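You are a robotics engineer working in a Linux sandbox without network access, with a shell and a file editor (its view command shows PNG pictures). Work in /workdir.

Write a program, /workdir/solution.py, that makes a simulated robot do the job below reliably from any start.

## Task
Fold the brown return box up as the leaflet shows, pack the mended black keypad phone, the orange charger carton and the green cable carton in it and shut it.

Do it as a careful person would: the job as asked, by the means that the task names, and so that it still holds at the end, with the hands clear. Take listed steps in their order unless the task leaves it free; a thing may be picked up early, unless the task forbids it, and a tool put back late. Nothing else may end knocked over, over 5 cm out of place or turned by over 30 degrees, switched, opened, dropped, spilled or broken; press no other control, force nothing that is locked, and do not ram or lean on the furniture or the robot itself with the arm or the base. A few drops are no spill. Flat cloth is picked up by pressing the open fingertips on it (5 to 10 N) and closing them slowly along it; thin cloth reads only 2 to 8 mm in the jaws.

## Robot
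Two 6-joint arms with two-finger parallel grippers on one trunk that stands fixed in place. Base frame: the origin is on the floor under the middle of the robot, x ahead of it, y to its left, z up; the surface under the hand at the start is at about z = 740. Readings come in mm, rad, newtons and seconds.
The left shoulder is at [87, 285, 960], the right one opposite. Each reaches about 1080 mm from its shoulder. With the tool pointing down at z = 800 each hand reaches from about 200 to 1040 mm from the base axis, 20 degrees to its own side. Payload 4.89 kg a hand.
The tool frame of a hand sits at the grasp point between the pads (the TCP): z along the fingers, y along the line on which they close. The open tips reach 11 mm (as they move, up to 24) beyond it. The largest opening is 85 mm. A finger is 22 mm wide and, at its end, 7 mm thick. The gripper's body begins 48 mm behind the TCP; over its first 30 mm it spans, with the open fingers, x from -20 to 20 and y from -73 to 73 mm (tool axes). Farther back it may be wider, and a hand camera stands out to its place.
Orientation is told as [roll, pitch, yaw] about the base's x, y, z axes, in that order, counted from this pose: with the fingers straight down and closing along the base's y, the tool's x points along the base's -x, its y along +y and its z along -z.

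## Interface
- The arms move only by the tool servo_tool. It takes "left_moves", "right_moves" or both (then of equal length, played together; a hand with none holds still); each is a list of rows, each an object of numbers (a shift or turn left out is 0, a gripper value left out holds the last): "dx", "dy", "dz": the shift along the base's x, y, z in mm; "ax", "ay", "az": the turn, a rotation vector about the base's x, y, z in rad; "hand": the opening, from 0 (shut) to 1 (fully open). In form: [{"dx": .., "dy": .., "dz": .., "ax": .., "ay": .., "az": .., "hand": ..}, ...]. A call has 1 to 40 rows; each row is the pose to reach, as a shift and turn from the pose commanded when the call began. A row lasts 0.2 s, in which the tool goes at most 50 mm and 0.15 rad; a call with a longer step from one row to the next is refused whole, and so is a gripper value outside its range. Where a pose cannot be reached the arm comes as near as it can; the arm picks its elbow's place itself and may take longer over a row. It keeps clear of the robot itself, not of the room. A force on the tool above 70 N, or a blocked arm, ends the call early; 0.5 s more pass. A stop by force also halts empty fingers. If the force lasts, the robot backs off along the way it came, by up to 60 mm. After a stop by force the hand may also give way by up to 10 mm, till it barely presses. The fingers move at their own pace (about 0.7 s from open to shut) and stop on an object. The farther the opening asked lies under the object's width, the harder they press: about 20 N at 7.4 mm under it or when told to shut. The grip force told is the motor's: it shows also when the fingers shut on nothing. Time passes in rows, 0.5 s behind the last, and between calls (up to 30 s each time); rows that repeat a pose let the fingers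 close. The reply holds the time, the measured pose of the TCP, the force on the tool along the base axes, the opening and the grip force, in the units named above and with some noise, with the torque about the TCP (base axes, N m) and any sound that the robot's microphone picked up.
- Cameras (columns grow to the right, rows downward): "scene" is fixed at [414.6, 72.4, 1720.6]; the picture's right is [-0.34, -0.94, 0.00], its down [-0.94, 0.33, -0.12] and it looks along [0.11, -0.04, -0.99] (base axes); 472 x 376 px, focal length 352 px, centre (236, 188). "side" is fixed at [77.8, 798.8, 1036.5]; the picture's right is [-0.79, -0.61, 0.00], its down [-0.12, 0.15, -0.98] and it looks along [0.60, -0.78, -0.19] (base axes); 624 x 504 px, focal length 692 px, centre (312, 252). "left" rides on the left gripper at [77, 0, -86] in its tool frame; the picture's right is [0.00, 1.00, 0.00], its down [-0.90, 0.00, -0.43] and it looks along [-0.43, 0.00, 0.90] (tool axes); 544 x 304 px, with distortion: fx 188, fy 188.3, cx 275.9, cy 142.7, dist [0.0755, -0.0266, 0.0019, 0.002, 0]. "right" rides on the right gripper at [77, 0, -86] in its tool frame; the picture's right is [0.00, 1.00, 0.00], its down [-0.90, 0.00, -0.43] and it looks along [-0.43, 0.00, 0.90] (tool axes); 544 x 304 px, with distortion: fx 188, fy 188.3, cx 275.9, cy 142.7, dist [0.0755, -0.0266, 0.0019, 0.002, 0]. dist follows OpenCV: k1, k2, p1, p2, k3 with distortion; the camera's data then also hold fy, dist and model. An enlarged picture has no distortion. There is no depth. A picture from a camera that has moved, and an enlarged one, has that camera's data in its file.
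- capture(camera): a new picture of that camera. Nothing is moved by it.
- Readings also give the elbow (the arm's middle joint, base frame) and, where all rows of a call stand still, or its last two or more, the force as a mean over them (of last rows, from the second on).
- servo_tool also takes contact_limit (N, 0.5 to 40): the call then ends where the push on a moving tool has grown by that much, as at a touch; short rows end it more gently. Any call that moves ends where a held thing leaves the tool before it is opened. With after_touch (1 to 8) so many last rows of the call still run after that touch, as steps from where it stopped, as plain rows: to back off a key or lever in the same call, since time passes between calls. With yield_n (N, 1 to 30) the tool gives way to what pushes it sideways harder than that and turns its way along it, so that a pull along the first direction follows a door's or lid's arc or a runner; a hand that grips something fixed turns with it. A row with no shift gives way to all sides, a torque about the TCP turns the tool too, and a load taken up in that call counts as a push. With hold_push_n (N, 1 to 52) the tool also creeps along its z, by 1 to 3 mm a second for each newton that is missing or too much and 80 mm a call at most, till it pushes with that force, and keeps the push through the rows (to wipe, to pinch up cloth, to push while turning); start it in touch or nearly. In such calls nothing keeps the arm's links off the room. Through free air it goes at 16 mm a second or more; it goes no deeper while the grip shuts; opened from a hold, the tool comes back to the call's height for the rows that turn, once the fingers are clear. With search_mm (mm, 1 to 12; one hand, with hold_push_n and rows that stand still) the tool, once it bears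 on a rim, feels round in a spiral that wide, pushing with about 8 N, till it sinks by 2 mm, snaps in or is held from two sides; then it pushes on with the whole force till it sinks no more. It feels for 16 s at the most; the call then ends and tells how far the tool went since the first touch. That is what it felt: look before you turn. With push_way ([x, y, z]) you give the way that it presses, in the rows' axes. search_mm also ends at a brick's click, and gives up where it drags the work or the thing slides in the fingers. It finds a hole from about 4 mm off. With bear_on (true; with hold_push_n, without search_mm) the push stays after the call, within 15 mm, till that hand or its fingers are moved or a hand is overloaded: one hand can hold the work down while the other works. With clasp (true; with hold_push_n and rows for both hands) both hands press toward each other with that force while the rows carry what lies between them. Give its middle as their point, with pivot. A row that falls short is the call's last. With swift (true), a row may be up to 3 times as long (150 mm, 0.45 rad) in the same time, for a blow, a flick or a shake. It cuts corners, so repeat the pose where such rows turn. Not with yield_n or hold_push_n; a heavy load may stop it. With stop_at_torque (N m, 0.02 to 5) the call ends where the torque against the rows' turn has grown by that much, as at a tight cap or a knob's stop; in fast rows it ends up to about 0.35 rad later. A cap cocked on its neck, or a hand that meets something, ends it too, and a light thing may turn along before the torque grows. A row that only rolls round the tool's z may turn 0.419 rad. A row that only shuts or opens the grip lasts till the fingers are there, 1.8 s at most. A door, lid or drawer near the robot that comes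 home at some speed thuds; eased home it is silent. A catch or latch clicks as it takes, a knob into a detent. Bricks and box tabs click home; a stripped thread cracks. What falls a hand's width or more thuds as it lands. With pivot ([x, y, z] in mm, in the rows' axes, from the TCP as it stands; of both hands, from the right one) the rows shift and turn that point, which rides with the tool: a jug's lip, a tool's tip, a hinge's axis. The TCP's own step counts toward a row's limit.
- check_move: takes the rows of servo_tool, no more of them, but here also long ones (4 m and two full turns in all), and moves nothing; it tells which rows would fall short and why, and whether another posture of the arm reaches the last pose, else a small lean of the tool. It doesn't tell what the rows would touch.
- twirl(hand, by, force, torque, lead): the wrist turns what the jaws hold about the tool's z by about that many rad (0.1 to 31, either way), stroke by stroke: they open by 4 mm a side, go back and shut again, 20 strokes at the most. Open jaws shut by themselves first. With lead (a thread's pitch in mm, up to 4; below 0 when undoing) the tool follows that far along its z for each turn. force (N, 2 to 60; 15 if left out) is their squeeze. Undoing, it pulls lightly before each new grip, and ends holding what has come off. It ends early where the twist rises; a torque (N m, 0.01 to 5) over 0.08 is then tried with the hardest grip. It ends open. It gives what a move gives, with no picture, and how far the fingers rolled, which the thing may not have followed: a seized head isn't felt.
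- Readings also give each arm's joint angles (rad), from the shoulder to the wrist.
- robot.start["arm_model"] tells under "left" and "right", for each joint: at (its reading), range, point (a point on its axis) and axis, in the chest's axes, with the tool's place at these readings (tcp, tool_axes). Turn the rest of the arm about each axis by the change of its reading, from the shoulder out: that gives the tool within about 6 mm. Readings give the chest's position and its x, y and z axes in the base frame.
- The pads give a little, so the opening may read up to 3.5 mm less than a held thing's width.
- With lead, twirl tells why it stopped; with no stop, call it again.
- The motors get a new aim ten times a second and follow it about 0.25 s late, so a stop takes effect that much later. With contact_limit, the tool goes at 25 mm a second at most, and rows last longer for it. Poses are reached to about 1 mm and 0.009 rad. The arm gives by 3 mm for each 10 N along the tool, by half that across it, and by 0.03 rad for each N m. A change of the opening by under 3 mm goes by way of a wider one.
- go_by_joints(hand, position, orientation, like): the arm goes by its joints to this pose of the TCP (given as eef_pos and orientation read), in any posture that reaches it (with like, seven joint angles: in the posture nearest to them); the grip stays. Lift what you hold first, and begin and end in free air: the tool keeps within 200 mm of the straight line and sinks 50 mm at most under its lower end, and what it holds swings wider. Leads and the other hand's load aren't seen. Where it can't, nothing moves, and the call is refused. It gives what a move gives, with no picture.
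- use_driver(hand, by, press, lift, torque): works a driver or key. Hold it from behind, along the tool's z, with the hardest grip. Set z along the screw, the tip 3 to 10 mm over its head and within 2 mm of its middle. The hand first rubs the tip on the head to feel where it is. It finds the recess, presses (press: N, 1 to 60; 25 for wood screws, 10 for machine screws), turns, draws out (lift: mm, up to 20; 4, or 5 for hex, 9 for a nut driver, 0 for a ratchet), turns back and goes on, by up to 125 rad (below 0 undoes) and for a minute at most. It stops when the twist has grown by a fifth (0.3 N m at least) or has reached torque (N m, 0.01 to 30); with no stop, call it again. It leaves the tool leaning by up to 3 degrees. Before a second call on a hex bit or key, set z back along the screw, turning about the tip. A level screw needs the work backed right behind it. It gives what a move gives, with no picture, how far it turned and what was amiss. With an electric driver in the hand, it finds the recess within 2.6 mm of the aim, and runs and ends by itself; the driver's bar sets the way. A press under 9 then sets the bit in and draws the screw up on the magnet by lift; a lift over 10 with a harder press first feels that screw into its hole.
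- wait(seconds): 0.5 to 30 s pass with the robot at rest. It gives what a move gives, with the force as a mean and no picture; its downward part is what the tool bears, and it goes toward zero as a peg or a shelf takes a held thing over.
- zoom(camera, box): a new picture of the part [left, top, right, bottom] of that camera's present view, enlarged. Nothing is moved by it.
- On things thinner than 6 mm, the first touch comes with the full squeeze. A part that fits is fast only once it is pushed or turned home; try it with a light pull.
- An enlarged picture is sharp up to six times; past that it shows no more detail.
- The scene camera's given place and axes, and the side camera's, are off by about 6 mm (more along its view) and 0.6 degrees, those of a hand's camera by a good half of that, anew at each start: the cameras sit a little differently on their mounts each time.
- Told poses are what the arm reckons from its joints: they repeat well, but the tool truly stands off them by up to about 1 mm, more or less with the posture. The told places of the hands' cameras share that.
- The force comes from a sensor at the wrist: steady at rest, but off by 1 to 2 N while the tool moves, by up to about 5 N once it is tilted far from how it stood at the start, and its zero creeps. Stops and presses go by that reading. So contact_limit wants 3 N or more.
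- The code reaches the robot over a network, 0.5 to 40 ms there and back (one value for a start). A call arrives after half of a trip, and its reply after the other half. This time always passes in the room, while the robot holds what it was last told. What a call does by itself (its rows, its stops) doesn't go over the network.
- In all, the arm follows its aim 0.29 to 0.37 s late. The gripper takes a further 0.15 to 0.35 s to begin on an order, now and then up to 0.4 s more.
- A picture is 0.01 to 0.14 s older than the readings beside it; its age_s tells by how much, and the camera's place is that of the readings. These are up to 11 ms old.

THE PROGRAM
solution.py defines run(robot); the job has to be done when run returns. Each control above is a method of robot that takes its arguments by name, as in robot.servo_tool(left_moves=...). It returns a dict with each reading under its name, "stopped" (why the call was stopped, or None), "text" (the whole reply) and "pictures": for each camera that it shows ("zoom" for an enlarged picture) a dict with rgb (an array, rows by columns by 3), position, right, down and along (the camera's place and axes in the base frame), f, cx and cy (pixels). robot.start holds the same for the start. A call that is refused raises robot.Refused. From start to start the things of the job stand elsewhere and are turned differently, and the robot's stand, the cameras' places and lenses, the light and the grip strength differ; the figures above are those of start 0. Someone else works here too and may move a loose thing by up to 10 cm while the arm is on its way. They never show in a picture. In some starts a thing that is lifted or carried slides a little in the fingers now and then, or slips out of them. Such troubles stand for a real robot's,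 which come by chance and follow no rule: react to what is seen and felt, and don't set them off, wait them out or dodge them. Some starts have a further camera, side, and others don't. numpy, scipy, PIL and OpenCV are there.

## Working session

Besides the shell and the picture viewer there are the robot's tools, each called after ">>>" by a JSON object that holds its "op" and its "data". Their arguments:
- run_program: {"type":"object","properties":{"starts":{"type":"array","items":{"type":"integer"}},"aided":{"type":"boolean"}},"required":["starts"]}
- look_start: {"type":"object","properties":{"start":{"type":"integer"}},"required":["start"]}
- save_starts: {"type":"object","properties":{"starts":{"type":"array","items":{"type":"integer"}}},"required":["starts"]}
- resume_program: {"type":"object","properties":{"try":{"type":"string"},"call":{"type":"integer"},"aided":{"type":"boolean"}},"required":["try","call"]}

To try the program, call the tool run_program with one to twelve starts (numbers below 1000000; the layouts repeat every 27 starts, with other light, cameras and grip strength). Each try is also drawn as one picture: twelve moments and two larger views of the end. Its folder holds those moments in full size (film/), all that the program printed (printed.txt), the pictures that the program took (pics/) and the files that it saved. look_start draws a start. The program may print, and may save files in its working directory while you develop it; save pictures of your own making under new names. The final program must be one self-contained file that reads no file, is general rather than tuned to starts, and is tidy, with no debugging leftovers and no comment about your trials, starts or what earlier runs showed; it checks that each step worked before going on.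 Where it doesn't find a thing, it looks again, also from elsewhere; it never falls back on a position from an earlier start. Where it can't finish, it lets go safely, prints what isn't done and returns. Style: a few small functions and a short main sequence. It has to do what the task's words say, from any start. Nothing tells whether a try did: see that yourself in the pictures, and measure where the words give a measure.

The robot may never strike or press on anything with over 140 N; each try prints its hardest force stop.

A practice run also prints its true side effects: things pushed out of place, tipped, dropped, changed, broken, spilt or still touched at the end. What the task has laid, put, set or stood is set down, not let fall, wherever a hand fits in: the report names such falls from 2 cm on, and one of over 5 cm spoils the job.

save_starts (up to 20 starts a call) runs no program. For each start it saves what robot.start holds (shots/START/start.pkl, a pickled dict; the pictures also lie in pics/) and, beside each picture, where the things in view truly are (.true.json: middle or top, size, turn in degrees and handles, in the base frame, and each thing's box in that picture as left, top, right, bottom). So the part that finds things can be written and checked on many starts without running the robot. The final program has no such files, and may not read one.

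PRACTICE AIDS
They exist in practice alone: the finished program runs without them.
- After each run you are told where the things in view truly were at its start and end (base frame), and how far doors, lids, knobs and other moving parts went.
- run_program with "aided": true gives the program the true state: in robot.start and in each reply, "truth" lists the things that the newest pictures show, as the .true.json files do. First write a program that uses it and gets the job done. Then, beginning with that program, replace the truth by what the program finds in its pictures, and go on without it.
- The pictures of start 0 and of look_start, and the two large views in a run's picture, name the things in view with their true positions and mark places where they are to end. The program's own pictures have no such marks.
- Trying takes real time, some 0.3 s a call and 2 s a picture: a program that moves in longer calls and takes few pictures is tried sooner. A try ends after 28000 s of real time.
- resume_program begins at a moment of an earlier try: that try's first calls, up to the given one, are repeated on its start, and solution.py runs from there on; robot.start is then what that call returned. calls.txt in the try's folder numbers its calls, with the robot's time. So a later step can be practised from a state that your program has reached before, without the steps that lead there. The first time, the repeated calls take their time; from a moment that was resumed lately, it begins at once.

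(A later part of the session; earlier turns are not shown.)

>>> {"op": "run_program", "data": {"starts": [135,139,140,142,144,145,147,149,150,151,155,156], "aided": true}}

```text
start 135: the program ran to its end; ended at 505 s after 302 calls; force stops 0; side effects: none; picture: runs/074_start135/film.png
truly, at the start (base frame, mm): brown return box middle [541.0, 148.0, 741.0], turned -54.0 degrees; mended black keypad phone middle [458.0, -68.0, 748.0], turned -104.0 degrees; brown return box inside top [542.0, 149.0, 743.0], turned -54.0 degrees; orange charger carton middle [733.0, 21.0, 752.0], turned 122.0 degrees; green cable carton middle [641.0, -94.0, 749.0], turned 99.0 degrees; green bench cloth middle [674.0, -326.0, 765.0], its own corners [[594.0, -311.0, 755.0], [591.0, -386.0, 745.0], [638.0, -369.0, 767.0], [699.0, -216.0, 741.0]], 22% lying open; brown return box left back ear middle [538.0, 295.0, 741.0], turned to 0.0 degrees (shut 90.0, open 0.0); brown return box left lid wing middle [611.0, 335.0, 741.0], turned to 0.0 degrees (shut 90.0, open 0.0); brown return box back wall middle [609.0, 198.0, 741.0], turned to -0.0 degrees (shut 90.0, open 0.0); brown return box lid middle [674.0, 246.0, 741.0], turned to -0.0 degrees (shut 90.0, open 0.0); brown return box left side middle [469.0, 244.0, 741.0], turned to 0.0 degrees (shut 90.0, open 0.0); brown return box lid flap middle [735.0, 291.0, 741.0], turned to 0.0 degrees (shut 90.0, open 0.0); yellow polishing cloth middle [453.0, -322.0, 760.0], its own corners [[527.0, -271.0, 741.0], [510.0, -364.0, 743.0], [388.0, -398.0, 741.0], [474.0, -259.0, 750.0]], 24% lying open; brown return box left front ear middle [399.0, 192.0, 741.0], turned to -0.0 degrees (shut 90.0,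 open 0.0); brown return box right lid wing middle [741.0, 160.0, 741.0], turned to 0.0 degrees (shut 90.0, open 0.0); brown return box right back ear middle [680.0, 101.0, 741.0], turned to 0.0 degrees (shut 90.0, open 0.0)
truly, at the end (base frame, mm): brown return box middle [455.0, 220.0, 741.0], turned -88.0 degrees; mended black keypad phone middle [478.0, 249.0, 751.0], turned 1.0 degrees; brown return box inside top [457.0, 220.0, 743.0], turned -88.0 degrees; orange charger carton middle [458.0, 169.0, 755.0], turned 94.0 degrees; green cable carton middle [430.0, 244.0, 752.0], turned -178.0 degrees; brown return box left lid wing middle [456.0, 312.0, 771.0], turned to 91.4 degrees (shut 90.0, open 0.0); brown return box right lid wing middle [462.0, 128.0, 771.0], turned to 89.8 degrees (shut 90.0, open 0.0); brown return box right side middle [458.0, 124.0, 765.0], turned to 89.9 degrees (shut 90.0, open 0.0); brown return box left side middle [452.0, 316.0, 765.0], turned to 90.3 degrees (shut 90.0, open 0.0); brown return box lid middle [462.0, 220.0, 789.0], turned to 92.6 degrees (shut 90.0, open 0.0); brown return box left back ear middle [511.0, 292.0, 765.0], turned to 89.4 degrees (shut 90.0, open 0.0); brown return box right front ear middle [399.0, 151.0, 765.0], turned to 89.6 degrees (shut 90.0, open 0.0); brown return box right back ear middle [516.0, 152.0, 765.0], turned to 89.4 degrees (shut 90.0, open 0.0); brown return box left front ear middle [394.0, 285.0, 765.0], turned to 89.6 degrees (shut 90.0, open 0.0); brown return box wall top middle [396.0, 218.0, 789.0], turned to 86.6 degrees (shut 90.0, open 0.0); brown return box lid flap middle [405.0, 218.0, 769.0], turned to 86.9 degrees (shut 90.0, open 0.0)
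truly, parts that move: brown return box left back ear turns from 90 (shut) to 0 (open) degrees: 0 at the start, -73 to 170.8 on the way, 89.4 at the end; brown return box left lid wing turns from 90 (shut) to 0 (open) degrees: 0 at the start, 0 to 160.9 on the way, 91.4 at the end; brown return box back wall turns from 90 (shut) to 0 (open) degrees: -0 at the start, -0.2 to 90.5 on the way, 87.3 at the end; brown return box lid turns from 90 (shut) to 0 (open) degrees: -0 at the start, -0.1 to 92.6 on the way, 92.6 at the end; brown return box left side turns from 90 (shut) to 0 (open) degrees: 0 at the start, 0 to 159.2 on the way, 90.3 at the end; brown return box lid flap turns from 90 (shut) to 0 (open) degrees: 0 at the start, 0 to 119.2 on the way, 86.9 at the end; brown return box left front ear turns from 90 (shut) to 0 (open) degrees: -0 at the start, -73.1 to 161.4 on the way, 89.6 at the end; brown return box right lid wing turns from 90 (shut) to 0 (open) degrees: 0 at the start, 0 to 158 on the way, 89.8 at the end

start 139: the program ran to its end; ended at 473 s after 289 calls; force stops 0; side effects: none; picture: runs/074_start139/film.png
truly, at the start (base frame, mm): brown return box middle [458.0, 144.0, 741.0], turned -103.0 degrees; mended black keypad phone middle [446.0, -122.0, 748.0], turned -130.0 degrees; brown return box inside top [460.0, 143.0, 743.0], turned -103.0 degrees; orange charger carton middle [613.0, -99.0, 752.0], turned -77.0 degrees; green cable carton middle [746.0, -61.0, 749.0], turned -76.0 degrees; brown return box left lid wing middle [646.0, 214.0, 741.0], turned to 0.0 degrees (shut 90.0, open 0.0); green bench cloth middle [674.0, -376.0, 765.0], its own corners [[594.0, -361.0, 755.0], [591.0, -436.0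, 745.0], [638.0, -419.0, 767.0], [699.0, -266.0, 741.0]], 22% lying open; brown return box right lid wing middle [599.0, 1.0, 741.0], turned to 0.0 degrees (shut 90.0, open 0.0); brown return box left back ear middle [567.0, 242.0, 741.0], turned to 0.0 degrees (shut 90.0, open 0.0); brown return box right back ear middle [515.0, 8.0, 741.0], turned to 0.0 degrees (shut 90.0, open 0.0); yellow polishing cloth middle [453.0, -372.0, 760.0], its own corners [[527.0, -321.0, 741.0], [510.0, -414.0, 743.0], [388.0, -448.0, 741.0], [474.0, -309.0, 750.0]], 24% lying open; brown return box left side middle [484.0, 261.0, 741.0], turned to 0.0 degrees (shut 90.0, open 0.0); brown return box lid flap middle [693.0, 91.0, 741.0], turned to 0.0 degrees (shut 90.0, open 0.0); brown return box lid middle [620.0, 108.0, 741.0], turned to -0.0 degrees (shut 90.0, open 0.0); brown return box back wall middle [542.0, 125.0, 741.0], turned to -0.0 degrees (shut 90.0, open 0.0); brown return box right side middle [432.0, 26.0, 741.0], turned to 0.0 degrees (shut 90.0, open 0.0)
truly, at the end (base frame, mm): brown return box middle [455.0, 183.0, 741.0], turned -87.0 degrees; mended black keypad phone middle [480.0, 215.0, 751.0], turned 2.0 degrees; brown return box inside top [456.0, 183.0, 743.0], turned -87.0 degrees; orange charger carton middle [459.0, 134.0, 755.0], turned -88.0 degrees; green cable carton middle [431.0, 208.0, 752.0], turned 3.0 degrees; brown return box left lid wing middle [455.0, 275.0, 771.0], turned to 91.8 degrees (shut 90.0, open 0.0); brown return box right lid wing middle [464.0, 92.0, 771.0], turned to 90.9 degrees (shut 90.0, open 0.0); brown return box left side middle [450.0, 279.0, 765.0], turned to 90.4 degrees (shut 90.0, open 0.0); brown return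 box right side middle [459.0, 87.0, 765.0], turned to 90.4 degrees (shut 90.0, open 0.0); brown return box lid middle [462.0, 184.0, 788.0], turned to 93.0 degrees (shut 90.0, open 0.0); brown return box left back ear middle [510.0, 256.0, 765.0], turned to 89.4 degrees (shut 90.0, open 0.0); brown return box right front ear middle [400.0, 113.0, 765.0], turned to 89.6 degrees (shut 90.0, open 0.0); brown return box right back ear middle [516.0, 116.0, 765.0], turned to 89.4 degrees (shut 90.0, open 0.0); brown return box left front ear middle [393.0, 247.0, 765.0], turned to 89.6 degrees (shut 90.0, open 0.0); brown return box wall top middle [396.0, 180.0, 789.0], turned to 87.3 degrees (shut 90.0, open 0.0); brown return box lid flap middle [404.0, 181.0, 769.0], turned to 86.6 degrees (shut 90.0, open 0.0)
truly, parts that move: brown return box left lid wing turns from 90 (shut) to 0 (open) degrees: 0 at the start, 0 to 161.8 on the way, 91.8 at the end; brown return box right lid wing turns from 90 (shut) to 0 (open) degrees: 0 at the start, 0 to 160.1 on the way, 90.9 at the end; brown return box left back ear turns from 90 (shut) to 0 (open) degrees: 0 at the start, -71.7 to 172 on the way, 89.4 at the end; brown return box right back ear turns from 90 (shut) to 0 (open) degrees: 0 at the start, -71.3 to 170.2 on the way, 89.4 at the end; brown return box left side turns from 90 (shut) to 0 (open) degrees: 0 at the start, 0 to 158.8 on the way, 90.4 at the end; brown return box lid flap turns from 90 (shut) to 0 (open) degrees: 0 at the start, 0 to 119.1 on the way, 86.6 at the end; brown return box lid turns from 90 (shut) to 0 (open) degrees: -0 at the start, -0.2 to 93 on the way, 93 at the end; brown return box back wall turns from 90 (shut) to 0 (open) degrees: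 -0 at the start, -0.2 to 90.6 on the way, 87.3 at the end

start 140: the program ran to its end; ended at 484 s after 291 calls; force stops 0; side effects: none; picture: runs/074_start140/film.png
truly, at the start (base frame, mm): brown return box middle [516.0, -41.0, 741.0], turned -54.0 degrees; mended black keypad phone middle [602.0, -281.0, 748.0], turned -2.0 degrees; brown return box inside top [517.0, -40.0, 743.0], turned -54.0 degrees; orange charger carton middle [810.0, -206.0, 752.0], turned 153.0 degrees; green cable carton middle [723.0, -203.0, 749.0], turned 161.0 degrees; brown return box left back ear middle [514.0, 105.0, 741.0], turned to 0.0 degrees (shut 90.0, open 0.0); brown return box left lid wing middle [587.0, 146.0, 741.0], turned to 0.0 degrees (shut 90.0, open 0.0); brown return box back wall middle [585.0, 9.0, 741.0], turned to -0.0 degrees (shut 90.0, open 0.0); brown return box lid middle [650.0, 56.0, 741.0], turned to -0.0 degrees (shut 90.0, open 0.0); brown return box left side middle [445.0, 56.0, 741.0], turned to 0.0 degrees (shut 90.0, open 0.0); brown return box lid flap middle [711.0, 100.0, 741.0], turned to 0.0 degrees (shut 90.0, open 0.0); brown return box left front ear middle [375.0, 4.0, 741.0], turned to -0.0 degrees (shut 90.0, open 0.0); brown return box right lid wing middle [716.0, -31.0, 741.0], turned to 0.0 degrees (shut 90.0, open 0.0); brown return box right back ear middle [655.0, -89.0, 741.0], turned to 0.0 degrees (shut 90.0, open 0.0); yellow polishing cloth middle [503.0, -472.0, 760.0], its own corners [[577.0, -421.0, 741.0], [560.0, -514.0, 743.0], [438.0, -548.0, 741.0], [524.0, -409.0, 750.0]], 24% lying open; brown return box front wall middle [447.0, -92.0, 741.0], turned to -0.0 degrees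 (shut 90.0, open 0.0)
truly, at the end (base frame, mm): brown return box middle [503.0, 82.0, 741.0], turned -88.0 degrees; mended black keypad phone middle [526.0, 116.0, 751.0], turned 2.0 degrees; brown return box inside top [505.0, 82.0, 743.0], turned -88.0 degrees; orange charger carton middle [507.0, 32.0, 755.0], turned 93.0 degrees; green cable carton middle [477.0, 106.0, 752.0], turned -178.0 degrees; brown return box right lid wing middle [512.0, -9.0, 772.0], turned to 92.1 degrees (shut 90.0, open 0.0); brown return box left lid wing middle [504.0, 174.0, 772.0], turned to 91.5 degrees (shut 90.0, open 0.0); brown return box right side middle [508.0, -14.0, 765.0], turned to 90.4 degrees (shut 90.0, open 0.0); brown return box left side middle [499.0, 178.0, 765.0], turned to 90.4 degrees (shut 90.0, open 0.0); brown return box lid middle [511.0, 83.0, 789.0], turned to 92.2 degrees (shut 90.0, open 0.0); brown return box left back ear middle [559.0, 154.0, 765.0], turned to 89.4 degrees (shut 90.0, open 0.0); brown return box right front ear middle [448.0, 13.0, 765.0], turned to 89.6 degrees (shut 90.0, open 0.0); brown return box right back ear middle [565.0, 15.0, 765.0], turned to 89.4 degrees (shut 90.0, open 0.0); brown return box left front ear middle [442.0, 147.0, 765.0], turned to 89.6 degrees (shut 90.0, open 0.0); brown return box wall top middle [445.0, 80.0, 789.0], turned to 88.1 degrees (shut 90.0, open 0.0); brown return box lid flap middle [453.0, 80.0, 770.0], turned to 87.3 degrees (shut 90.0, open 0.0)
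truly, parts that move: brown return box left back ear turns from 90 (shut) to 0 (open) degrees: 0 at the start, -72.2 to 169.3 on the way, 89.4 at the end; brown return box left lid wing turns from 90 (shut) to 0 (open) degrees: 0 at the start, 0 to 160.6 on the way, 91.5 at the end; brown return box back wall turns from 90 (shut) to 0 (open) degrees: -0 at the start, -0.2 to 90.5 on the way, 87.3 at the end; brown return box lid turns from 90 (shut) to 0 (open) degrees: -0 at the start, -0.2 to 92.2 on the way, 92.2 at the end; brown return box left side turns from 90 (shut) to 0 (open) degrees: 0 at the start, 0 to 158.9 on the way, 90.4 at the end; brown return box lid flap turns from 90 (shut) to 0 (open) degrees: 0 at the start, 0 to 121.3 on the way, 87.3 at the end; brown return box left front ear turns from 90 (shut) to 0 (open) degrees: -0 at the start, -72.2 to 162.7 on the way, 89.6 at the end; brown return box right lid wing turns from 90 (shut) to 0 (open) degrees: 0 at the start, 0 to 161.8 on the way, 92.1 at the end

start 142: the program ran to its end; ended at 500 s after 300 calls; force stops 0; side effects: none; picture: runs/074_start142/film.png
truly, at the start (base frame, mm): brown return box middle [443.0, 105.0, 741.0], turned -109.0 degrees; mended black keypad phone middle [348.0, -105.0, 748.0], turned 27.0 degrees; brown return box inside top [444.0, 105.0, 743.0], turned -109.0 degrees; orange charger carton middle [657.0, -86.0, 752.0], turned -57.0 degrees; green cable carton middle [457.0, -130.0, 749.0], turned 24.0 degrees; brown return box right lid wing middle [565.0, -53.0, 741.0], turned to 0.0 degrees (shut 90.0, open 0.0); green bench cloth middle [574.0, -376.0, 765.0], its own corners [[494.0, -361.0, 755.0], [491.0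, -436.0, 745.0], [538.0, -419.0, 767.0], [599.0, -266.0, 741.0]], 22% lying open; brown return box right back ear middle [483.0, -36.0, 741.0], turned to 0.0 degrees (shut 90.0, open 0.0); brown return box right side middle [403.0, -8.0, 741.0], turned to 0.0 degrees (shut 90.0, open 0.0); yellow polishing cloth middle [353.0, -372.0, 760.0], its own corners [[427.0, -321.0, 741.0], [410.0, -414.0, 743.0], [288.0, -448.0, 741.0], [374.0, -309.0, 750.0]], 24% lying open; brown return box lid middle [599.0, 51.0, 741.0], turned to -0.0 degrees (shut 90.0, open 0.0); brown return box lid flap middle [670.0, 26.0, 741.0], turned to 0.0 degrees (shut 90.0, open 0.0); brown return box left back ear middle [562.0, 191.0, 741.0], turned to 0.0 degrees (shut 90.0, open 0.0); brown return box left lid wing middle [637.0, 153.0, 741.0], turned to 0.0 degrees (shut 90.0, open 0.0); brown return box back wall middle [523.0, 77.0, 741.0], turned to -0.0 degrees (shut 90.0, open 0.0); brown return box left side middle [482.0, 219.0, 741.0], turned to 0.0 degrees (shut 90.0, open 0.0)
truly, at the end (base frame, mm): brown return box middle [408.0, 183.0, 741.0], turned -87.0 degrees; mended black keypad phone middle [431.0, 216.0, 751.0], turned -178.0 degrees; brown return box inside top [410.0, 183.0, 743.0], turned -87.0 degrees; orange charger carton middle [414.0, 132.0, 755.0], turned -85.0 degrees; green cable carton middle [384.0, 207.0, 752.0], turned 2.0 degrees; brown return box left lid wing middle [408.0, 275.0, 772.0], turned to 91.4 degrees (shut 90.0, open 0.0); brown return box right lid wing middle [417.0, 92.0, 772.0], turned to 91.8 degrees (shut 90.0, open 0.0); brown return box right side middle [413.0, 87.0, 765.0], turned to 90.2 degrees (shut 90.0, open 0.0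); brown return box left side middle [404.0, 280.0, 765.0], turned to 90.2 degrees (shut 90.0, open 0.0); brown return box lid middle [415.0, 184.0, 789.0], turned to 92.4 degrees (shut 90.0, open 0.0); brown return box left back ear middle [463.0, 256.0, 765.0], turned to 89.4 degrees (shut 90.0, open 0.0); brown return box right front ear middle [353.0, 113.0, 765.0], turned to 89.6 degrees (shut 90.0, open 0.0); brown return box right back ear middle [470.0, 116.0, 765.0], turned to 89.4 degrees (shut 90.0, open 0.0); brown return box left front ear middle [347.0, 248.0, 765.0], turned to 89.6 degrees (shut 90.0, open 0.0); brown return box wall top middle [350.0, 181.0, 789.0], turned to 87.4 degrees (shut 90.0, open 0.0); brown return box lid flap middle [358.0, 181.0, 770.0], turned to 87.1 degrees (shut 90.0, open 0.0)
truly, parts that move: brown return box right lid wing turns from 90 (shut) to 0 (open) degrees: 0 at the start, 0 to 161.3 on the way, 91.8 at the end; brown return box right back ear turns from 90 (shut) to 0 (open) degrees: 0 at the start, -73.1 to 170.9 on the way, 89.4 at the end; brown return box right side turns from 90 (shut) to 0 (open) degrees: 0 at the start, 0 to 159.2 on the way, 90.2 at the end; brown return box lid turns from 90 (shut) to 0 (open) degrees: -0 at the start, -0.2 to 92.4 on the way, 92.4 at the end; brown return box lid flap turns from 90 (shut) to 0 (open) degrees: 0 at the start, 0 to 120 on the way, 87.1 at the end; brown return box left back ear turns from 90 (shut) to 0 (open) degrees: 0 at the start, -73.3 to 171.5 on the way, 89.4 at the end; brown return box left lid wing turns from 90 (shut) to 0 (open) degrees: 0 at the start, 0 to 160.4 on the way, 91.4 at the end; brown return box back wall turns from 90 (shut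) to 0 (open) degrees: -0 at the start, -0.2 to 90.5 on the way, 87.3 at the end

start 144: the program ran to its end; ended at 482 s after 288 calls; force stops 0; side effects: none; picture: runs/074_start144/film.png
truly, at the start (base frame, mm): brown return box middle [362.0, 128.0, 741.0], turned -88.0 degrees; mended black keypad phone middle [484.0, -225.0, 748.0], turned 99.0 degrees; brown return box inside top [364.0, 128.0, 743.0], turned -88.0 degrees; orange charger carton middle [487.0, -133.0, 752.0], turned -128.0 degrees; green cable carton middle [303.0, -111.0, 749.0], turned -8.0 degrees; brown return box lid flap middle [603.0, 135.0, 741.0], turned to 0.0 degrees (shut 90.0, open 0.0); brown return box lid middle [527.0, 133.0, 741.0], turned to -0.0 degrees (shut 90.0, open 0.0); brown return box left lid wing middle [526.0, 242.0, 741.0], turned to 0.0 degrees (shut 90.0, open 0.0); green bench cloth middle [524.0, -426.0, 765.0], its own corners [[444.0, -411.0, 755.0], [441.0, -486.0, 745.0], [488.0, -469.0, 767.0], [549.0, -316.0, 741.0]], 22% lying open; box folding leaflet middle [791.0, 12.0, 873.0], turned -88.0 degrees; brown return box back wall middle [447.0, 130.0, 741.0], turned to -0.0 degrees (shut 90.0, open 0.0); brown return box right lid wing middle [533.0, 24.0, 741.0], turned to 0.0 degrees (shut 90.0, open 0.0); brown return box left back ear middle [443.0, 250.0, 741.0], turned to 0.0 degrees (shut 90.0, open 0.0); brown return box right back ear middle [450.0, 10.0, 741.0], turned to 0.0 degrees (shut 90.0, open 0.0); brown return box left side middle [358.0, 248.0, 741.0], turned to 0.0 degrees (shut 90.0, open 0.0); yellow polishing cloth middle [303.0, -422.0, 760.0], its own corners [[377.0, -371.0, 741.0],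 [360.0, -464.0, 743.0], [238.0, -498.0, 741.0], [324.0, -359.0, 750.0]], 24% lying open
truly, at the end (base frame, mm): brown return box middle [375.0, 134.0, 741.0], turned -88.0 degrees; mended black keypad phone middle [401.0, 165.0, 751.0], turned -178.0 degrees; brown return box inside top [377.0, 134.0, 743.0], turned -88.0 degrees; orange charger carton middle [380.0, 83.0, 755.0], turned -87.0 degrees; green cable carton middle [352.0, 158.0, 752.0], turned 2.0 degrees; brown return box left lid wing middle [376.0, 226.0, 772.0], turned to 92.0 degrees (shut 90.0, open 0.0); brown return box right lid wing middle [383.0, 43.0, 772.0], turned to 91.4 degrees (shut 90.0, open 0.0); brown return box right side middle [379.0, 38.0, 765.0], turned to 90.2 degrees (shut 90.0, open 0.0); brown return box left side middle [371.0, 231.0, 765.0], turned to 90.3 degrees (shut 90.0, open 0.0); brown return box lid middle [383.0, 135.0, 789.0], turned to 92.0 degrees (shut 90.0, open 0.0); brown return box left back ear middle [431.0, 207.0, 765.0], turned to 89.4 degrees (shut 90.0, open 0.0); brown return box right front ear middle [320.0, 65.0, 765.0], turned to 89.6 degrees (shut 90.0, open 0.0); brown return box right back ear middle [437.0, 67.0, 765.0], turned to 89.4 degrees (shut 90.0, open 0.0); brown return box left front ear middle [314.0, 199.0, 765.0], turned to 89.6 degrees (shut 90.0, open 0.0); brown return box wall top middle [317.0, 132.0, 789.0], turned to 87.5 degrees (shut 90.0, open 0.0); brown return box lid flap middle [325.0, 132.0, 771.0], turned to 87.4 degrees (shut 90.0, open 0.0)
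truly, parts that move: brown return box lid flap turns from 90 (shut) to 0 (open) degrees: 0 at the start, 0 to 119.5 on the way, 87.4 at the end; brown return box lid turns from 90 (shut) to 0 (open) degrees: -0 at the start, -0.2 to 92 on the way, 92 at the end; brown return box left lid wing turns from 90 (shut) to 0 (open) degrees: 0 at the start, 0 to 162 on the way, 92 at the end; brown return box back wall turns from 90 (shut) to 0 (open) degrees: -0 at the start, -0.3 to 90.5 on the way, 87.2 at the end; brown return box right lid wing turns from 90 (shut) to 0 (open) degrees: 0 at the start, 0 to 160.4 on the way, 91.4 at the end; brown return box left back ear turns from 90 (shut) to 0 (open) degrees: 0 at the start, -73.3 to 170.5 on the way, 89.4 at the end; brown return box right back ear turns from 90 (shut) to 0 (open) degrees: 0 at the start, -72.3 to 172 on the way, 89.4 at the end; brown return box left side turns from 90 (shut) to 0 (open) degrees: 0 at the start, 0 to 159.3 on the way, 90.3 at the end

start 145: the program ran to its end; ended at 559 s after 329 calls; force stops 0; side effects: none; picture: runs/074_start145/film.png
truly, at the start (base frame, mm): brown return box middle [491.0, 146.0, 741.0], turned 28.0 degrees; mended black keypad phone middle [553.0, -93.0, 748.0], turned -156.0 degrees; brown return box inside top [490.0, 148.0, 743.0], turned 28.0 degrees; orange charger carton middle [372.0, -65.0, 752.0], turned 21.0 degrees; green cable carton middle [638.0, -105.0, 749.0], turned -3.0 degrees; green bench cloth middle [574.0, -326.0, 765.0], its own corners [[494.0, -311.0, 755.0], [491.0, -386.0, 745.0], [538.0, -369.0, 767.0], [599.0, -216.0, 741.0]], 22% lying open; brown return box inner wall middle [555.0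, 24.0, 741.0], turned to -0.0 degrees (shut 90.0, open 0.0); brown return box right back ear middle [557.0, 277.0, 741.0], turned to 0.0 degrees (shut 90.0, open 0.0); brown return box wall top middle [543.0, 47.0, 741.0], turned to -0.0 degrees (shut 90.0, open 0.0); brown return box left front ear middle [425.0, 13.0, 741.0], turned to -0.0 degrees (shut 90.0, open 0.0); brown return box right lid wing middle [509.0, 346.0, 741.0], turned to 0.0 degrees (shut 90.0, open 0.0); brown return box right side middle [597.0, 202.0, 741.0], turned to 0.0 degrees (shut 90.0, open 0.0); brown return box front wall middle [531.0, 71.0, 741.0], turned to -0.0 degrees (shut 90.0, open 0.0); yellow polishing cloth middle [353.0, -322.0, 760.0], its own corners [[427.0, -271.0, 741.0], [410.0, -364.0, 743.0], [288.0, -398.0, 741.0], [374.0, -259.0, 750.0]], 24% lying open; brown return box right front ear middle [638.0, 125.0, 741.0], turned to -0.0 degrees (shut 90.0, open 0.0); box folding leaflet middle [823.0, 69.0, 873.0], turned -94.0 degrees
truly, at the end (base frame, mm): brown return box middle [420.0, 289.0, 741.0], turned -92.0 degrees; mended black keypad phone middle [444.0, 316.0, 751.0], turned -2.0 degrees; brown return box inside top [421.0, 289.0, 743.0], turned -92.0 degrees; orange charger carton middle [421.0, 239.0, 755.0], turned 88.0 degrees; green cable carton middle [396.0, 316.0, 752.0], turned -2.0 degrees; brown return box right lid wing middle [421.0, 198.0, 773.0], turned to 91.2 degrees (shut 90.0, open 0.0); brown return box left lid wing middle [427.0, 381.0, 773.0], turned to 91.1 degrees (shut 90.0, open 0.0); brown return box right side middle [417.0, 193.0, 765.0], turned to 90.6 degrees (shut 90.0, open 0.0); brown return box left side middle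 [423.0, 386.0, 765.0], turned to 90.4 degrees (shut 90.0, open 0.0); brown return box lid middle [427.0, 289.0, 790.0], turned to 91.4 degrees (shut 90.0, open 0.0); brown return box right back ear middle [476.0, 218.0, 765.0], turned to 89.4 degrees (shut 90.0, open 0.0); brown return box left front ear middle [364.0, 358.0, 765.0], turned to 89.6 degrees (shut 90.0, open 0.0); brown return box left back ear middle [480.0, 357.0, 765.0], turned to 89.4 degrees (shut 90.0, open 0.0); brown return box right front ear middle [359.0, 224.0, 765.0], turned to 89.6 degrees (shut 90.0, open 0.0); brown return box wall top middle [361.0, 291.0, 789.0], turned to 86.9 degrees (shut 90.0, open 0.0); brown return box lid flap middle [370.0, 291.0, 772.0], turned to 88.0 degrees (shut 90.0, open 0.0)
truly, parts that move: brown return box inner wall turns from 90 (shut) to 0 (open) degrees: -0 at the start, -0 to 108.7 on the way, 92.2 at the end; brown return box right back ear turns from 90 (shut) to 0 (open) degrees: 0 at the start, -70.8 to 171.7 on the way, 89.4 at the end; brown return box wall top turns from 90 (shut) to 0 (open) degrees: -0 at the start, -0 to 98.6 on the way, 86.9 at the end; brown return box left front ear turns from 90 (shut) to 0 (open) degrees: -0 at the start, -72.9 to 164.4 on the way, 89.6 at the end; brown return box right lid wing turns from 90 (shut) to 0 (open) degrees: 0 at the start, 0 to 160.5 on the way, 91.2 at the end; brown return box right side turns from 90 (shut) to 0 (open) degrees: 0 at the start, 0 to 158.5 on the way, 90.6 at the end; brown return box front wall turns from 90 (shut) to 0 (open) degrees: -0 at the start, -0 to 90.6 on the way, 89.4 at the end; brown return box right front ear turns from 90 (shut) to 0 (open) degrees: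 -0 at the start, -70.9 to 165.9 on the way, 89.6 at the end

start 147: the program ran to its end; ended at 528 s after 321 calls; force stops 0; side effects: none; picture: runs/074_start147/film.png
truly, at the start (base frame, mm): brown return box middle [502.0, -34.0, 741.0], turned 17.0 degrees; mended black keypad phone middle [696.0, -201.0, 748.0], turned 23.0 degrees; brown return box inside top [502.0, -32.0, 743.0], turned 17.0 degrees; orange charger carton middle [583.0, -275.0, 752.0], turned -32.0 degrees; green cable carton middle [754.0, -318.0, 749.0], turned 83.0 degrees; green bench cloth middle [674.0, -526.0, 765.0], its own corners [[594.0, -511.0, 755.0], [592.0, -586.0, 745.0], [638.0, -568.0, 767.0], [699.0, -416.0, 741.0]], 22% lying open; brown return box right side middle [617.0, 1.0, 741.0], turned to 0.0 degrees (shut 90.0, open 0.0); brown return box right back ear middle [592.0, 82.0, 741.0], turned to 0.0 degrees (shut 90.0, open 0.0); yellow polishing cloth middle [453.0, -522.0, 760.0], its own corners [[528.0, -471.0, 741.0], [510.0, -563.0, 743.0], [388.0, -597.0, 741.0], [475.0, -459.0, 750.0]], 24% lying open; brown return box back wall middle [478.0, 48.0, 741.0], turned to -0.0 degrees (shut 90.0, open 0.0); brown return box right front ear middle [643.0, -82.0, 741.0], turned to -0.0 degrees (shut 90.0, open 0.0); brown return box right lid wing middle [558.0, 159.0, 741.0], turned to 0.0 degrees (shut 90.0, open 0.0); brown return box lid middle [454.0, 125.0, 741.0], turned to 0.0 degrees (shut 90.0, open 0.0); brown return box front wall middle [527.0, -115.0, 741.0], turned to -0.0 degrees (shut 90.0, open 0.0); brown return box wall top middle [535.0, -141.0, 741.0], turned to -0.0 degrees (shut 90.0, open 0.0); brown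 return box inner wall middle [543.0, -166.0, 741.0], turned to 0.0 degrees (shut 90.0, open 0.0)
truly, at the end (base frame, mm): brown return box middle [459.0, 35.0, 741.0], turned -88.0 degrees; mended black keypad phone middle [482.0, 65.0, 751.0], turned -178.0 degrees; brown return box inside top [460.0, 35.0, 743.0], turned -88.0 degrees; orange charger carton middle [462.0, -16.0, 755.0], turned -89.0 degrees; green cable carton middle [435.0, 59.0, 752.0], turned 2.0 degrees; brown return box right lid wing middle [466.0, -56.0, 771.0], turned to 92.0 degrees (shut 90.0, open 0.0); brown return box left lid wing middle [460.0, 126.0, 771.0], turned to 91.4 degrees (shut 90.0, open 0.0); brown return box right side middle [462.0, -62.0, 765.0], turned to 90.3 degrees (shut 90.0, open 0.0); brown return box left side middle [455.0, 131.0, 765.0], turned to 90.2 degrees (shut 90.0, open 0.0); brown return box lid middle [466.0, 35.0, 789.0], turned to 92.6 degrees (shut 90.0, open 0.0); brown return box right front ear middle [403.0, -35.0, 765.0], turned to 89.6 degrees (shut 90.0, open 0.0); brown return box left back ear middle [515.0, 107.0, 765.0], turned to 89.4 degrees (shut 90.0, open 0.0); brown return box right back ear middle [520.0, -33.0, 765.0], turned to 89.4 degrees (shut 90.0, open 0.0); brown return box left front ear middle [398.0, 100.0, 765.0], turned to 89.6 degrees (shut 90.0, open 0.0); brown return box wall top middle [400.0, 33.0, 789.0], turned to 88.1 degrees (shut 90.0, open 0.0); brown return box lid flap middle [409.0, 33.0, 770.0], turned to 87.0 degrees (shut 90.0, open 0.0)
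truly, parts that move: brown return box right side turns from 90 (shut) to 0 (open) degrees: 0 at the start, 0 to 159.1 on the way, 90.3 at the end; brown return box right back ear turns from 90 (shut) to 0 (open) degrees: 0 at the start, -72.9 to 172 on the way, 89.4 at the end; brown return box back wall turns from 90 (shut) to 0 (open) degrees: -0 at the start, -0.2 to 90.5 on the way, 87.3 at the end; brown return box right front ear turns from 90 (shut) to 0 (open) degrees: -0 at the start, -72.9 to 164.2 on the way, 89.6 at the end; brown return box right lid wing turns from 90 (shut) to 0 (open) degrees: 0 at the start, 0 to 162 on the way, 92 at the end; brown return box lid turns from 90 (shut) to 0 (open) degrees: 0 at the start, -0.1 to 92.6 on the way, 92.6 at the end; brown return box front wall turns from 90 (shut) to 0 (open) degrees: -0 at the start, -0.1 to 90.6 on the way, 89.4 at the end; brown return box wall top turns from 90 (shut) to 0 (open) degrees: -0 at the start, -0 to 98.5 on the way, 88.1 at the end

start 149: the program ran to its end; ended at 328 s after 215 calls; force stops 0; side effects: none; picture: runs/074_start149/film.png
truly, at the start (base frame, mm): brown return box middle [418.0, 168.0, 741.0], turned -36.0 degrees; mended black keypad phone middle [350.0, -219.0, 748.0], turned -180.0 degrees; brown return box inside top [419.0, 170.0, 743.0], turned -36.0 degrees; orange charger carton middle [372.0, -48.0, 752.0], turned -3.0 degrees; green cable carton middle [462.0, -153.0, 749.0], turned 136.0 degrees; green bench cloth middle [574.0, -426.0, 765.0], its own corners [[494.0, -411.0, 755.0], [491.0, -486.0, 745.0], [538.0, -469.0, 767.0], [599.0, -316.0, 741.0]], 22% lying open; brown return box right lid wing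 middle [604.0, 241.0, 741.0], turned to 0.0 degrees (shut 90.0, open 0.0); brown return box lid flap middle [558.0, 364.0, 741.0], turned to 0.0 degrees (shut 90.0, open 0.0); brown return box lid middle [514.0, 303.0, 741.0], turned to 0.0 degrees (shut 90.0, open 0.0); brown return box right back ear middle [565.0, 167.0, 741.0], turned to 0.0 degrees (shut 90.0, open 0.0); brown return box back wall middle [467.0, 238.0, 741.0], turned to 0.0 degrees (shut 90.0, open 0.0); box folding leaflet middle [827.0, 67.0, 873.0], turned -91.0 degrees; brown return box left lid wing middle [427.0, 369.0, 741.0], turned to 0.0 degrees (shut 90.0, open 0.0); yellow polishing cloth middle [353.0, -422.0, 760.0], its own corners [[427.0, -371.0, 741.0], [410.0, -464.0, 743.0], [288.0, -498.0, 741.0], [374.0, -359.0, 750.0]], 24% lying open; brown return box right side middle [515.0, 98.0, 741.0], turned to 0.0 degrees (shut 90.0, open 0.0); brown return box right front ear middle [464.0, 27.0, 741.0], turned to -0.0 degrees (shut 90.0, open 0.0)
truly, at the end (base frame, mm): brown return box middle [378.0, 191.0, 742.0], turned -47.0 degrees; mended black keypad phone middle [350.0, -219.0, 748.0], turned -180.0 degrees; brown return box inside top [380.0, 192.0, 743.0], turned -47.0 degrees; orange charger carton middle [376.0, -78.0, 752.0], turned -89.0 degrees; green cable carton middle [462.0, -153.0, 749.0], turned 136.0 degrees; brown return box right side middle [460.0, 102.0, 742.0], turned to 0.5 degrees (shut 90.0, open 0.0); brown return box left back ear middle [359.0, 336.0, 742.0], turned to 0.0 degrees (shut 90.0, open 0.0); brown return box left lid wing middle [428.0, 385.0, 742.0], turned to 0.6 degrees (shut 90.0, open 0.0); brown return box back wall middle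 [441.0, 249.0, 742.0], turned to 0.1 degrees (shut 90.0, open 0.0); brown return box right front ear middle [396.0, 43.0, 742.0], turned to -0.0 degrees (shut 90.0, open 0.0); brown return box lid middle [500.0, 303.0, 742.0], turned to -0.1 degrees (shut 90.0, open 0.0); brown return box front wall middle [316.0, 133.0, 742.0], turned to -0.1 degrees (shut 90.0, open 0.0); brown return box right back ear middle [522.0, 160.0, 742.0], turned to 1.2 degrees (shut 90.0, open 0.0); brown return box wall top middle [296.0, 115.0, 742.0], turned to -0.0 degrees (shut 90.0, open 0.0); brown return box left side middle [297.0, 279.0, 742.0], turned to -0.1 degrees (shut 90.0, open 0.0); brown return box inner wall middle [277.0, 97.0, 742.0], turned to -0.0 degrees (shut 90.0, open 0.0)
truly, parts that move: brown return box right lid wing turns from 90 (shut) to 0 (open) degrees: 0 at the start, 0 to 0 on the way, 0 at the end; brown return box lid flap turns from 90 (shut) to 0 (open) degrees: 0 at the start, 0 to 0 on the way, 0 at the end; brown return box lid turns from 90 (shut) to 0 (open) degrees: 0 at the start, -0.1 to 0.1 on the way, -0.1 at the end; brown return box right back ear turns from 90 (shut) to 0 (open) degrees: 0 at the start, 0 to 1.2 on the way, 1.2 at the end; brown return box back wall turns from 90 (shut) to 0 (open) degrees: 0 at the start, -0.2 to 0.1 on the way, 0.1 at the end; brown return box left lid wing turns from 90 (shut) to 0 (open) degrees: 0 at the start, 0 to 0.6 on the way, 0.6 at the end; brown return box right side turns from 90 (shut) to 0 (open) degrees: 0 at the start, 0 to 1.3 on the way, 0.5 at the end; brown return box right front ear turns from 90 (shut) to 0 (open) degrees: -0 at the start, -0 to -0 on the way, -0 at the end

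start 150: the program ran to its end; ended at 486 s after 289 calls; force stops 0; side effects: none; picture: runs/074_start150/film.png
truly, at the start (base frame, mm): brown return box middle [543.0, 176.0, 741.0], turned -76.0 degrees; mended black keypad phone middle [510.0, -92.0, 748.0], turned 51.0 degrees; brown return box inside top [545.0, 177.0, 743.0], turned -76.0 degrees; orange charger carton middle [632.0, -80.0, 752.0], turned -145.0 degrees; green cable carton middle [745.0, -60.0, 749.0], turned 173.0 degrees; brown return box right front ear middle [488.0, 38.0, 741.0], turned to -0.0 degrees (shut 90.0, open 0.0); brown return box left side middle [514.0, 293.0, 741.0], turned to 0.0 degrees (shut 90.0, open 0.0); brown return box left back ear middle [596.0, 313.0, 741.0], turned to 0.0 degrees (shut 90.0, open 0.0); brown return box right side middle [573.0, 60.0, 741.0], turned to 0.0 degrees (shut 90.0, open 0.0); brown return box back wall middle [626.0, 197.0, 741.0], turned to -0.0 degrees (shut 90.0, open 0.0); brown return box left lid wing middle [679.0, 323.0, 741.0], turned to 0.0 degrees (shut 90.0, open 0.0); brown return box left front ear middle [429.0, 271.0, 741.0], turned to -0.0 degrees (shut 90.0, open 0.0); brown return box lid middle [703.0, 217.0, 741.0], turned to -0.0 degrees (shut 90.0, open 0.0); brown return box front wall middle [461.0, 155.0, 741.0], turned to -0.0 degrees (shut 90.0, open 0.0); brown return box right back ear middle [655.0, 81.0, 741.0], turned to 0.0 degrees (shut 90.0, open 0.0); yellow polishing cloth middle [503.0, -372.0, 760.0], its own corners [[577.0, -321.0, 741.0], [560.0, -414.0, 743.0], [438.0, -448.0, 741.0], [524.0, -309.0, 750.0]], 24% lying open
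truly, at the end (base frame, mm): brown return box middle [506.0, 180.0, 741.0], turned -87.0 degrees; mended black keypad phone middle [529.0, 211.0, 751.0], turned -178.0 degrees; brown return box inside top [508.0, 180.0, 743.0], turned -87.0 degrees; orange charger carton middle [511.0, 130.0, 755.0], turned -87.0 degrees; green cable carton middle [481.0, 204.0, 752.0], turned -177.0 degrees; brown return box left lid wing middle [506.0, 272.0, 771.0], turned to 91.7 degrees (shut 90.0, open 0.0); brown return box right lid wing middle [515.0, 89.0, 771.0], turned to 91.4 degrees (shut 90.0, open 0.0); brown return box left side middle [501.0, 277.0, 765.0], turned to 90.4 degrees (shut 90.0, open 0.0); brown return box right side middle [511.0, 84.0, 765.0], turned to 90.3 degrees (shut 90.0, open 0.0); brown return box lid middle [513.0, 181.0, 788.0], turned to 92.9 degrees (shut 90.0, open 0.0); brown return box left back ear middle [561.0, 253.0, 765.0], turned to 89.4 degrees (shut 90.0, open 0.0); brown return box right front ear middle [451.0, 110.0, 765.0], turned to 89.6 degrees (shut 90.0, open 0.0); brown return box left front ear middle [444.0, 244.0, 765.0], turned to 89.6 degrees (shut 90.0, open 0.0); brown return box right back ear middle [568.0, 113.0, 765.0], turned to 89.4 degrees (shut 90.0, open 0.0); brown return box wall top middle [448.0, 177.0, 789.0], turned to 86.5 degrees (shut 90.0, open 0.0); brown return box lid flap middle [456.0, 178.0, 769.0], turned to 86.7 degrees (shut 90.0, open 0.0)
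truly, parts that move: brown return box right front ear turns from 90 (shut) to 0 (open) degrees: -0 at the start, -69.1 to 165.4 on the way, 89.6 at the end; brown return box left side turns from 90 (shut) to 0 (open) degrees: 0 at the start, 0 to 159.5 on the way, 90.4 at the end; brown return box left back ear turns from 90 (shut) to 0 (open) degrees: 0 at the start, -74.1 to 170.4 on the way, 89.4 at the end; brown return box right side turns from 90 (shut) to 0 (open) degrees: 0 at the start, 0 to 157.9 on the way, 90.3 at the end; brown return box back wall turns from 90 (shut) to 0 (open) degrees: -0 at the start, -0.2 to 90.5 on the way, 87.3 at the end; brown return box left lid wing turns from 90 (shut) to 0 (open) degrees: 0 at the start, 0 to 161 on the way, 91.7 at the end; brown return box left front ear turns from 90 (shut) to 0 (open) degrees: -0 at the start, -74.1 to 163.2 on the way, 89.6 at the end; brown return box lid turns from 90 (shut) to 0 (open) degrees: -0 at the start, -0.2 to 92.9 on the way, 92.9 at the end

start 151: the program ran to its end; ended at 324 s after 211 calls; force stops 0; side effects: none; picture: runs/074_start151/film.png
truly, at the start (base frame, mm): brown return box middle [418.0, 132.0, 741.0], turned -35.0 degrees; mended black keypad phone middle [599.0, -192.0, 748.0], turned -78.0 degrees; brown return box inside top [419.0, 133.0, 743.0], turned -35.0 degrees; orange charger carton middle [352.0, -88.0, 752.0], turned -123.0 degrees; green cable carton middle [564.0, -51.0, 749.0], turned 140.0 degrees; green bench cloth middle [524.0, -426.0, 765.0], its own corners [[444.0, -411.0, 755.0], [441.0, -486.0, 745.0], [488.0, -469.0, 767.0], [549.0, -316.0, 741.0]], 22% lying open; brown return box right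 lid wing middle [603.0, 207.0, 741.0], turned to 0.0 degrees (shut 90.0, open 0.0); box folding leaflet middle [771.0, 80.0, 873.0], turned -93.0 degrees; brown return box lid flap middle [555.0, 330.0, 741.0], turned to 0.0 degrees (shut 90.0, open 0.0); brown return box lid middle [512.0, 268.0, 741.0], turned to 0.0 degrees (shut 90.0, open 0.0); brown return box right back ear middle [564.0, 133.0, 741.0], turned to 0.0 degrees (shut 90.0, open 0.0); brown return box back wall middle [466.0, 202.0, 741.0], turned to 0.0 degrees (shut 90.0, open 0.0); brown return box right front ear middle [466.0, -8.0, 741.0], turned to -0.0 degrees (shut 90.0, open 0.0); brown return box right side middle [516.0, 63.0, 741.0], turned to 0.0 degrees (shut 90.0, open 0.0); brown return box left lid wing middle [424.0, 332.0, 741.0], turned to 0.0 degrees (shut 90.0, open 0.0); brown return box left back ear middle [368.0, 270.0, 741.0], turned to 0.0 degrees (shut 90.0, open 0.0)
truly, at the end (base frame, mm): brown return box middle [382.0, 156.0, 742.0], turned -35.0 degrees; mended black keypad phone middle [599.0, -192.0, 748.0], turned -78.0 degrees; brown return box inside top [383.0, 157.0, 743.0], turned -35.0 degrees; orange charger carton middle [349.0, -106.0, 752.0], turned -135.0 degrees; green cable carton middle [566.0, -97.0, 749.0], turned -135.0 degrees; brown return box lid middle [477.0, 291.0, 742.0], turned to 0.0 degrees (shut 90.0, open 0.0); brown return box left lid wing middle [390.0, 356.0, 742.0], turned to 0.1 degrees (shut 90.0, open 0.0); brown return box right side middle [481.0, 87.0, 742.0], turned to 0.1 degrees (shut 90.0, open 0.0); brown return box back wall middle [431.0, 225.0, 742.0], turned to -0.1 degrees (shut 90.0, open 0.0); brown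 return box left back ear middle [333.0, 294.0, 742.0], turned to 0.3 degrees (shut 90.0, open 0.0); brown return box front wall middle [333.0, 86.0, 741.0], turned to 0.0 degrees (shut 90.0, open 0.0); brown return box right front ear middle [430.0, 15.0, 742.0], turned to 0.0 degrees (shut 90.0, open 0.0); brown return box wall top middle [318.0, 64.0, 742.0], turned to -0.0 degrees (shut 90.0, open 0.0); brown return box inner wall middle [303.0, 42.0, 742.0], turned to -0.0 degrees (shut 90.0, open 0.0); brown return box lid flap middle [521.0, 353.0, 742.0], turned to -0.0 degrees (shut 90.0, open 0.0); brown return box right back ear middle [529.0, 156.0, 742.0], turned to 0.1 degrees (shut 90.0, open 0.0)
truly, parts that move: brown return box right lid wing turns from 90 (shut) to 0 (open) degrees: 0 at the start, 0 to 0 on the way, 0 at the end; brown return box lid flap turns from 90 (shut) to 0 (open) degrees: 0 at the start, 0 to 0 on the way, -0 at the end; brown return box lid turns from 90 (shut) to 0 (open) degrees: 0 at the start, 0 to 0.1 on the way, 0 at the end; brown return box right back ear turns from 90 (shut) to 0 (open) degrees: 0 at the start, 0 to 0.1 on the way, 0.1 at the end; brown return box back wall turns from 90 (shut) to 0 (open) degrees: 0 at the start, -0.1 to 0 on the way, -0.1 at the end; brown return box right front ear turns from 90 (shut) to 0 (open) degrees: -0 at the start, -0 to -0 on the way, 0 at the end; brown return box right side turns from 90 (shut) to 0 (open) degrees: 0 at the start, -0.1 to 0.2 on the way, 0.1 at the end; brown return box left lid wing turns from 90 (shut) to 0 (open) degrees: 0 at the start, 0 to 0.1 on the way, 0.1 at the end

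start 155: the program ran to its end; ended at 598 s after 358 calls; force stops 0; side effects: none; picture: runs/074_start155/film.png
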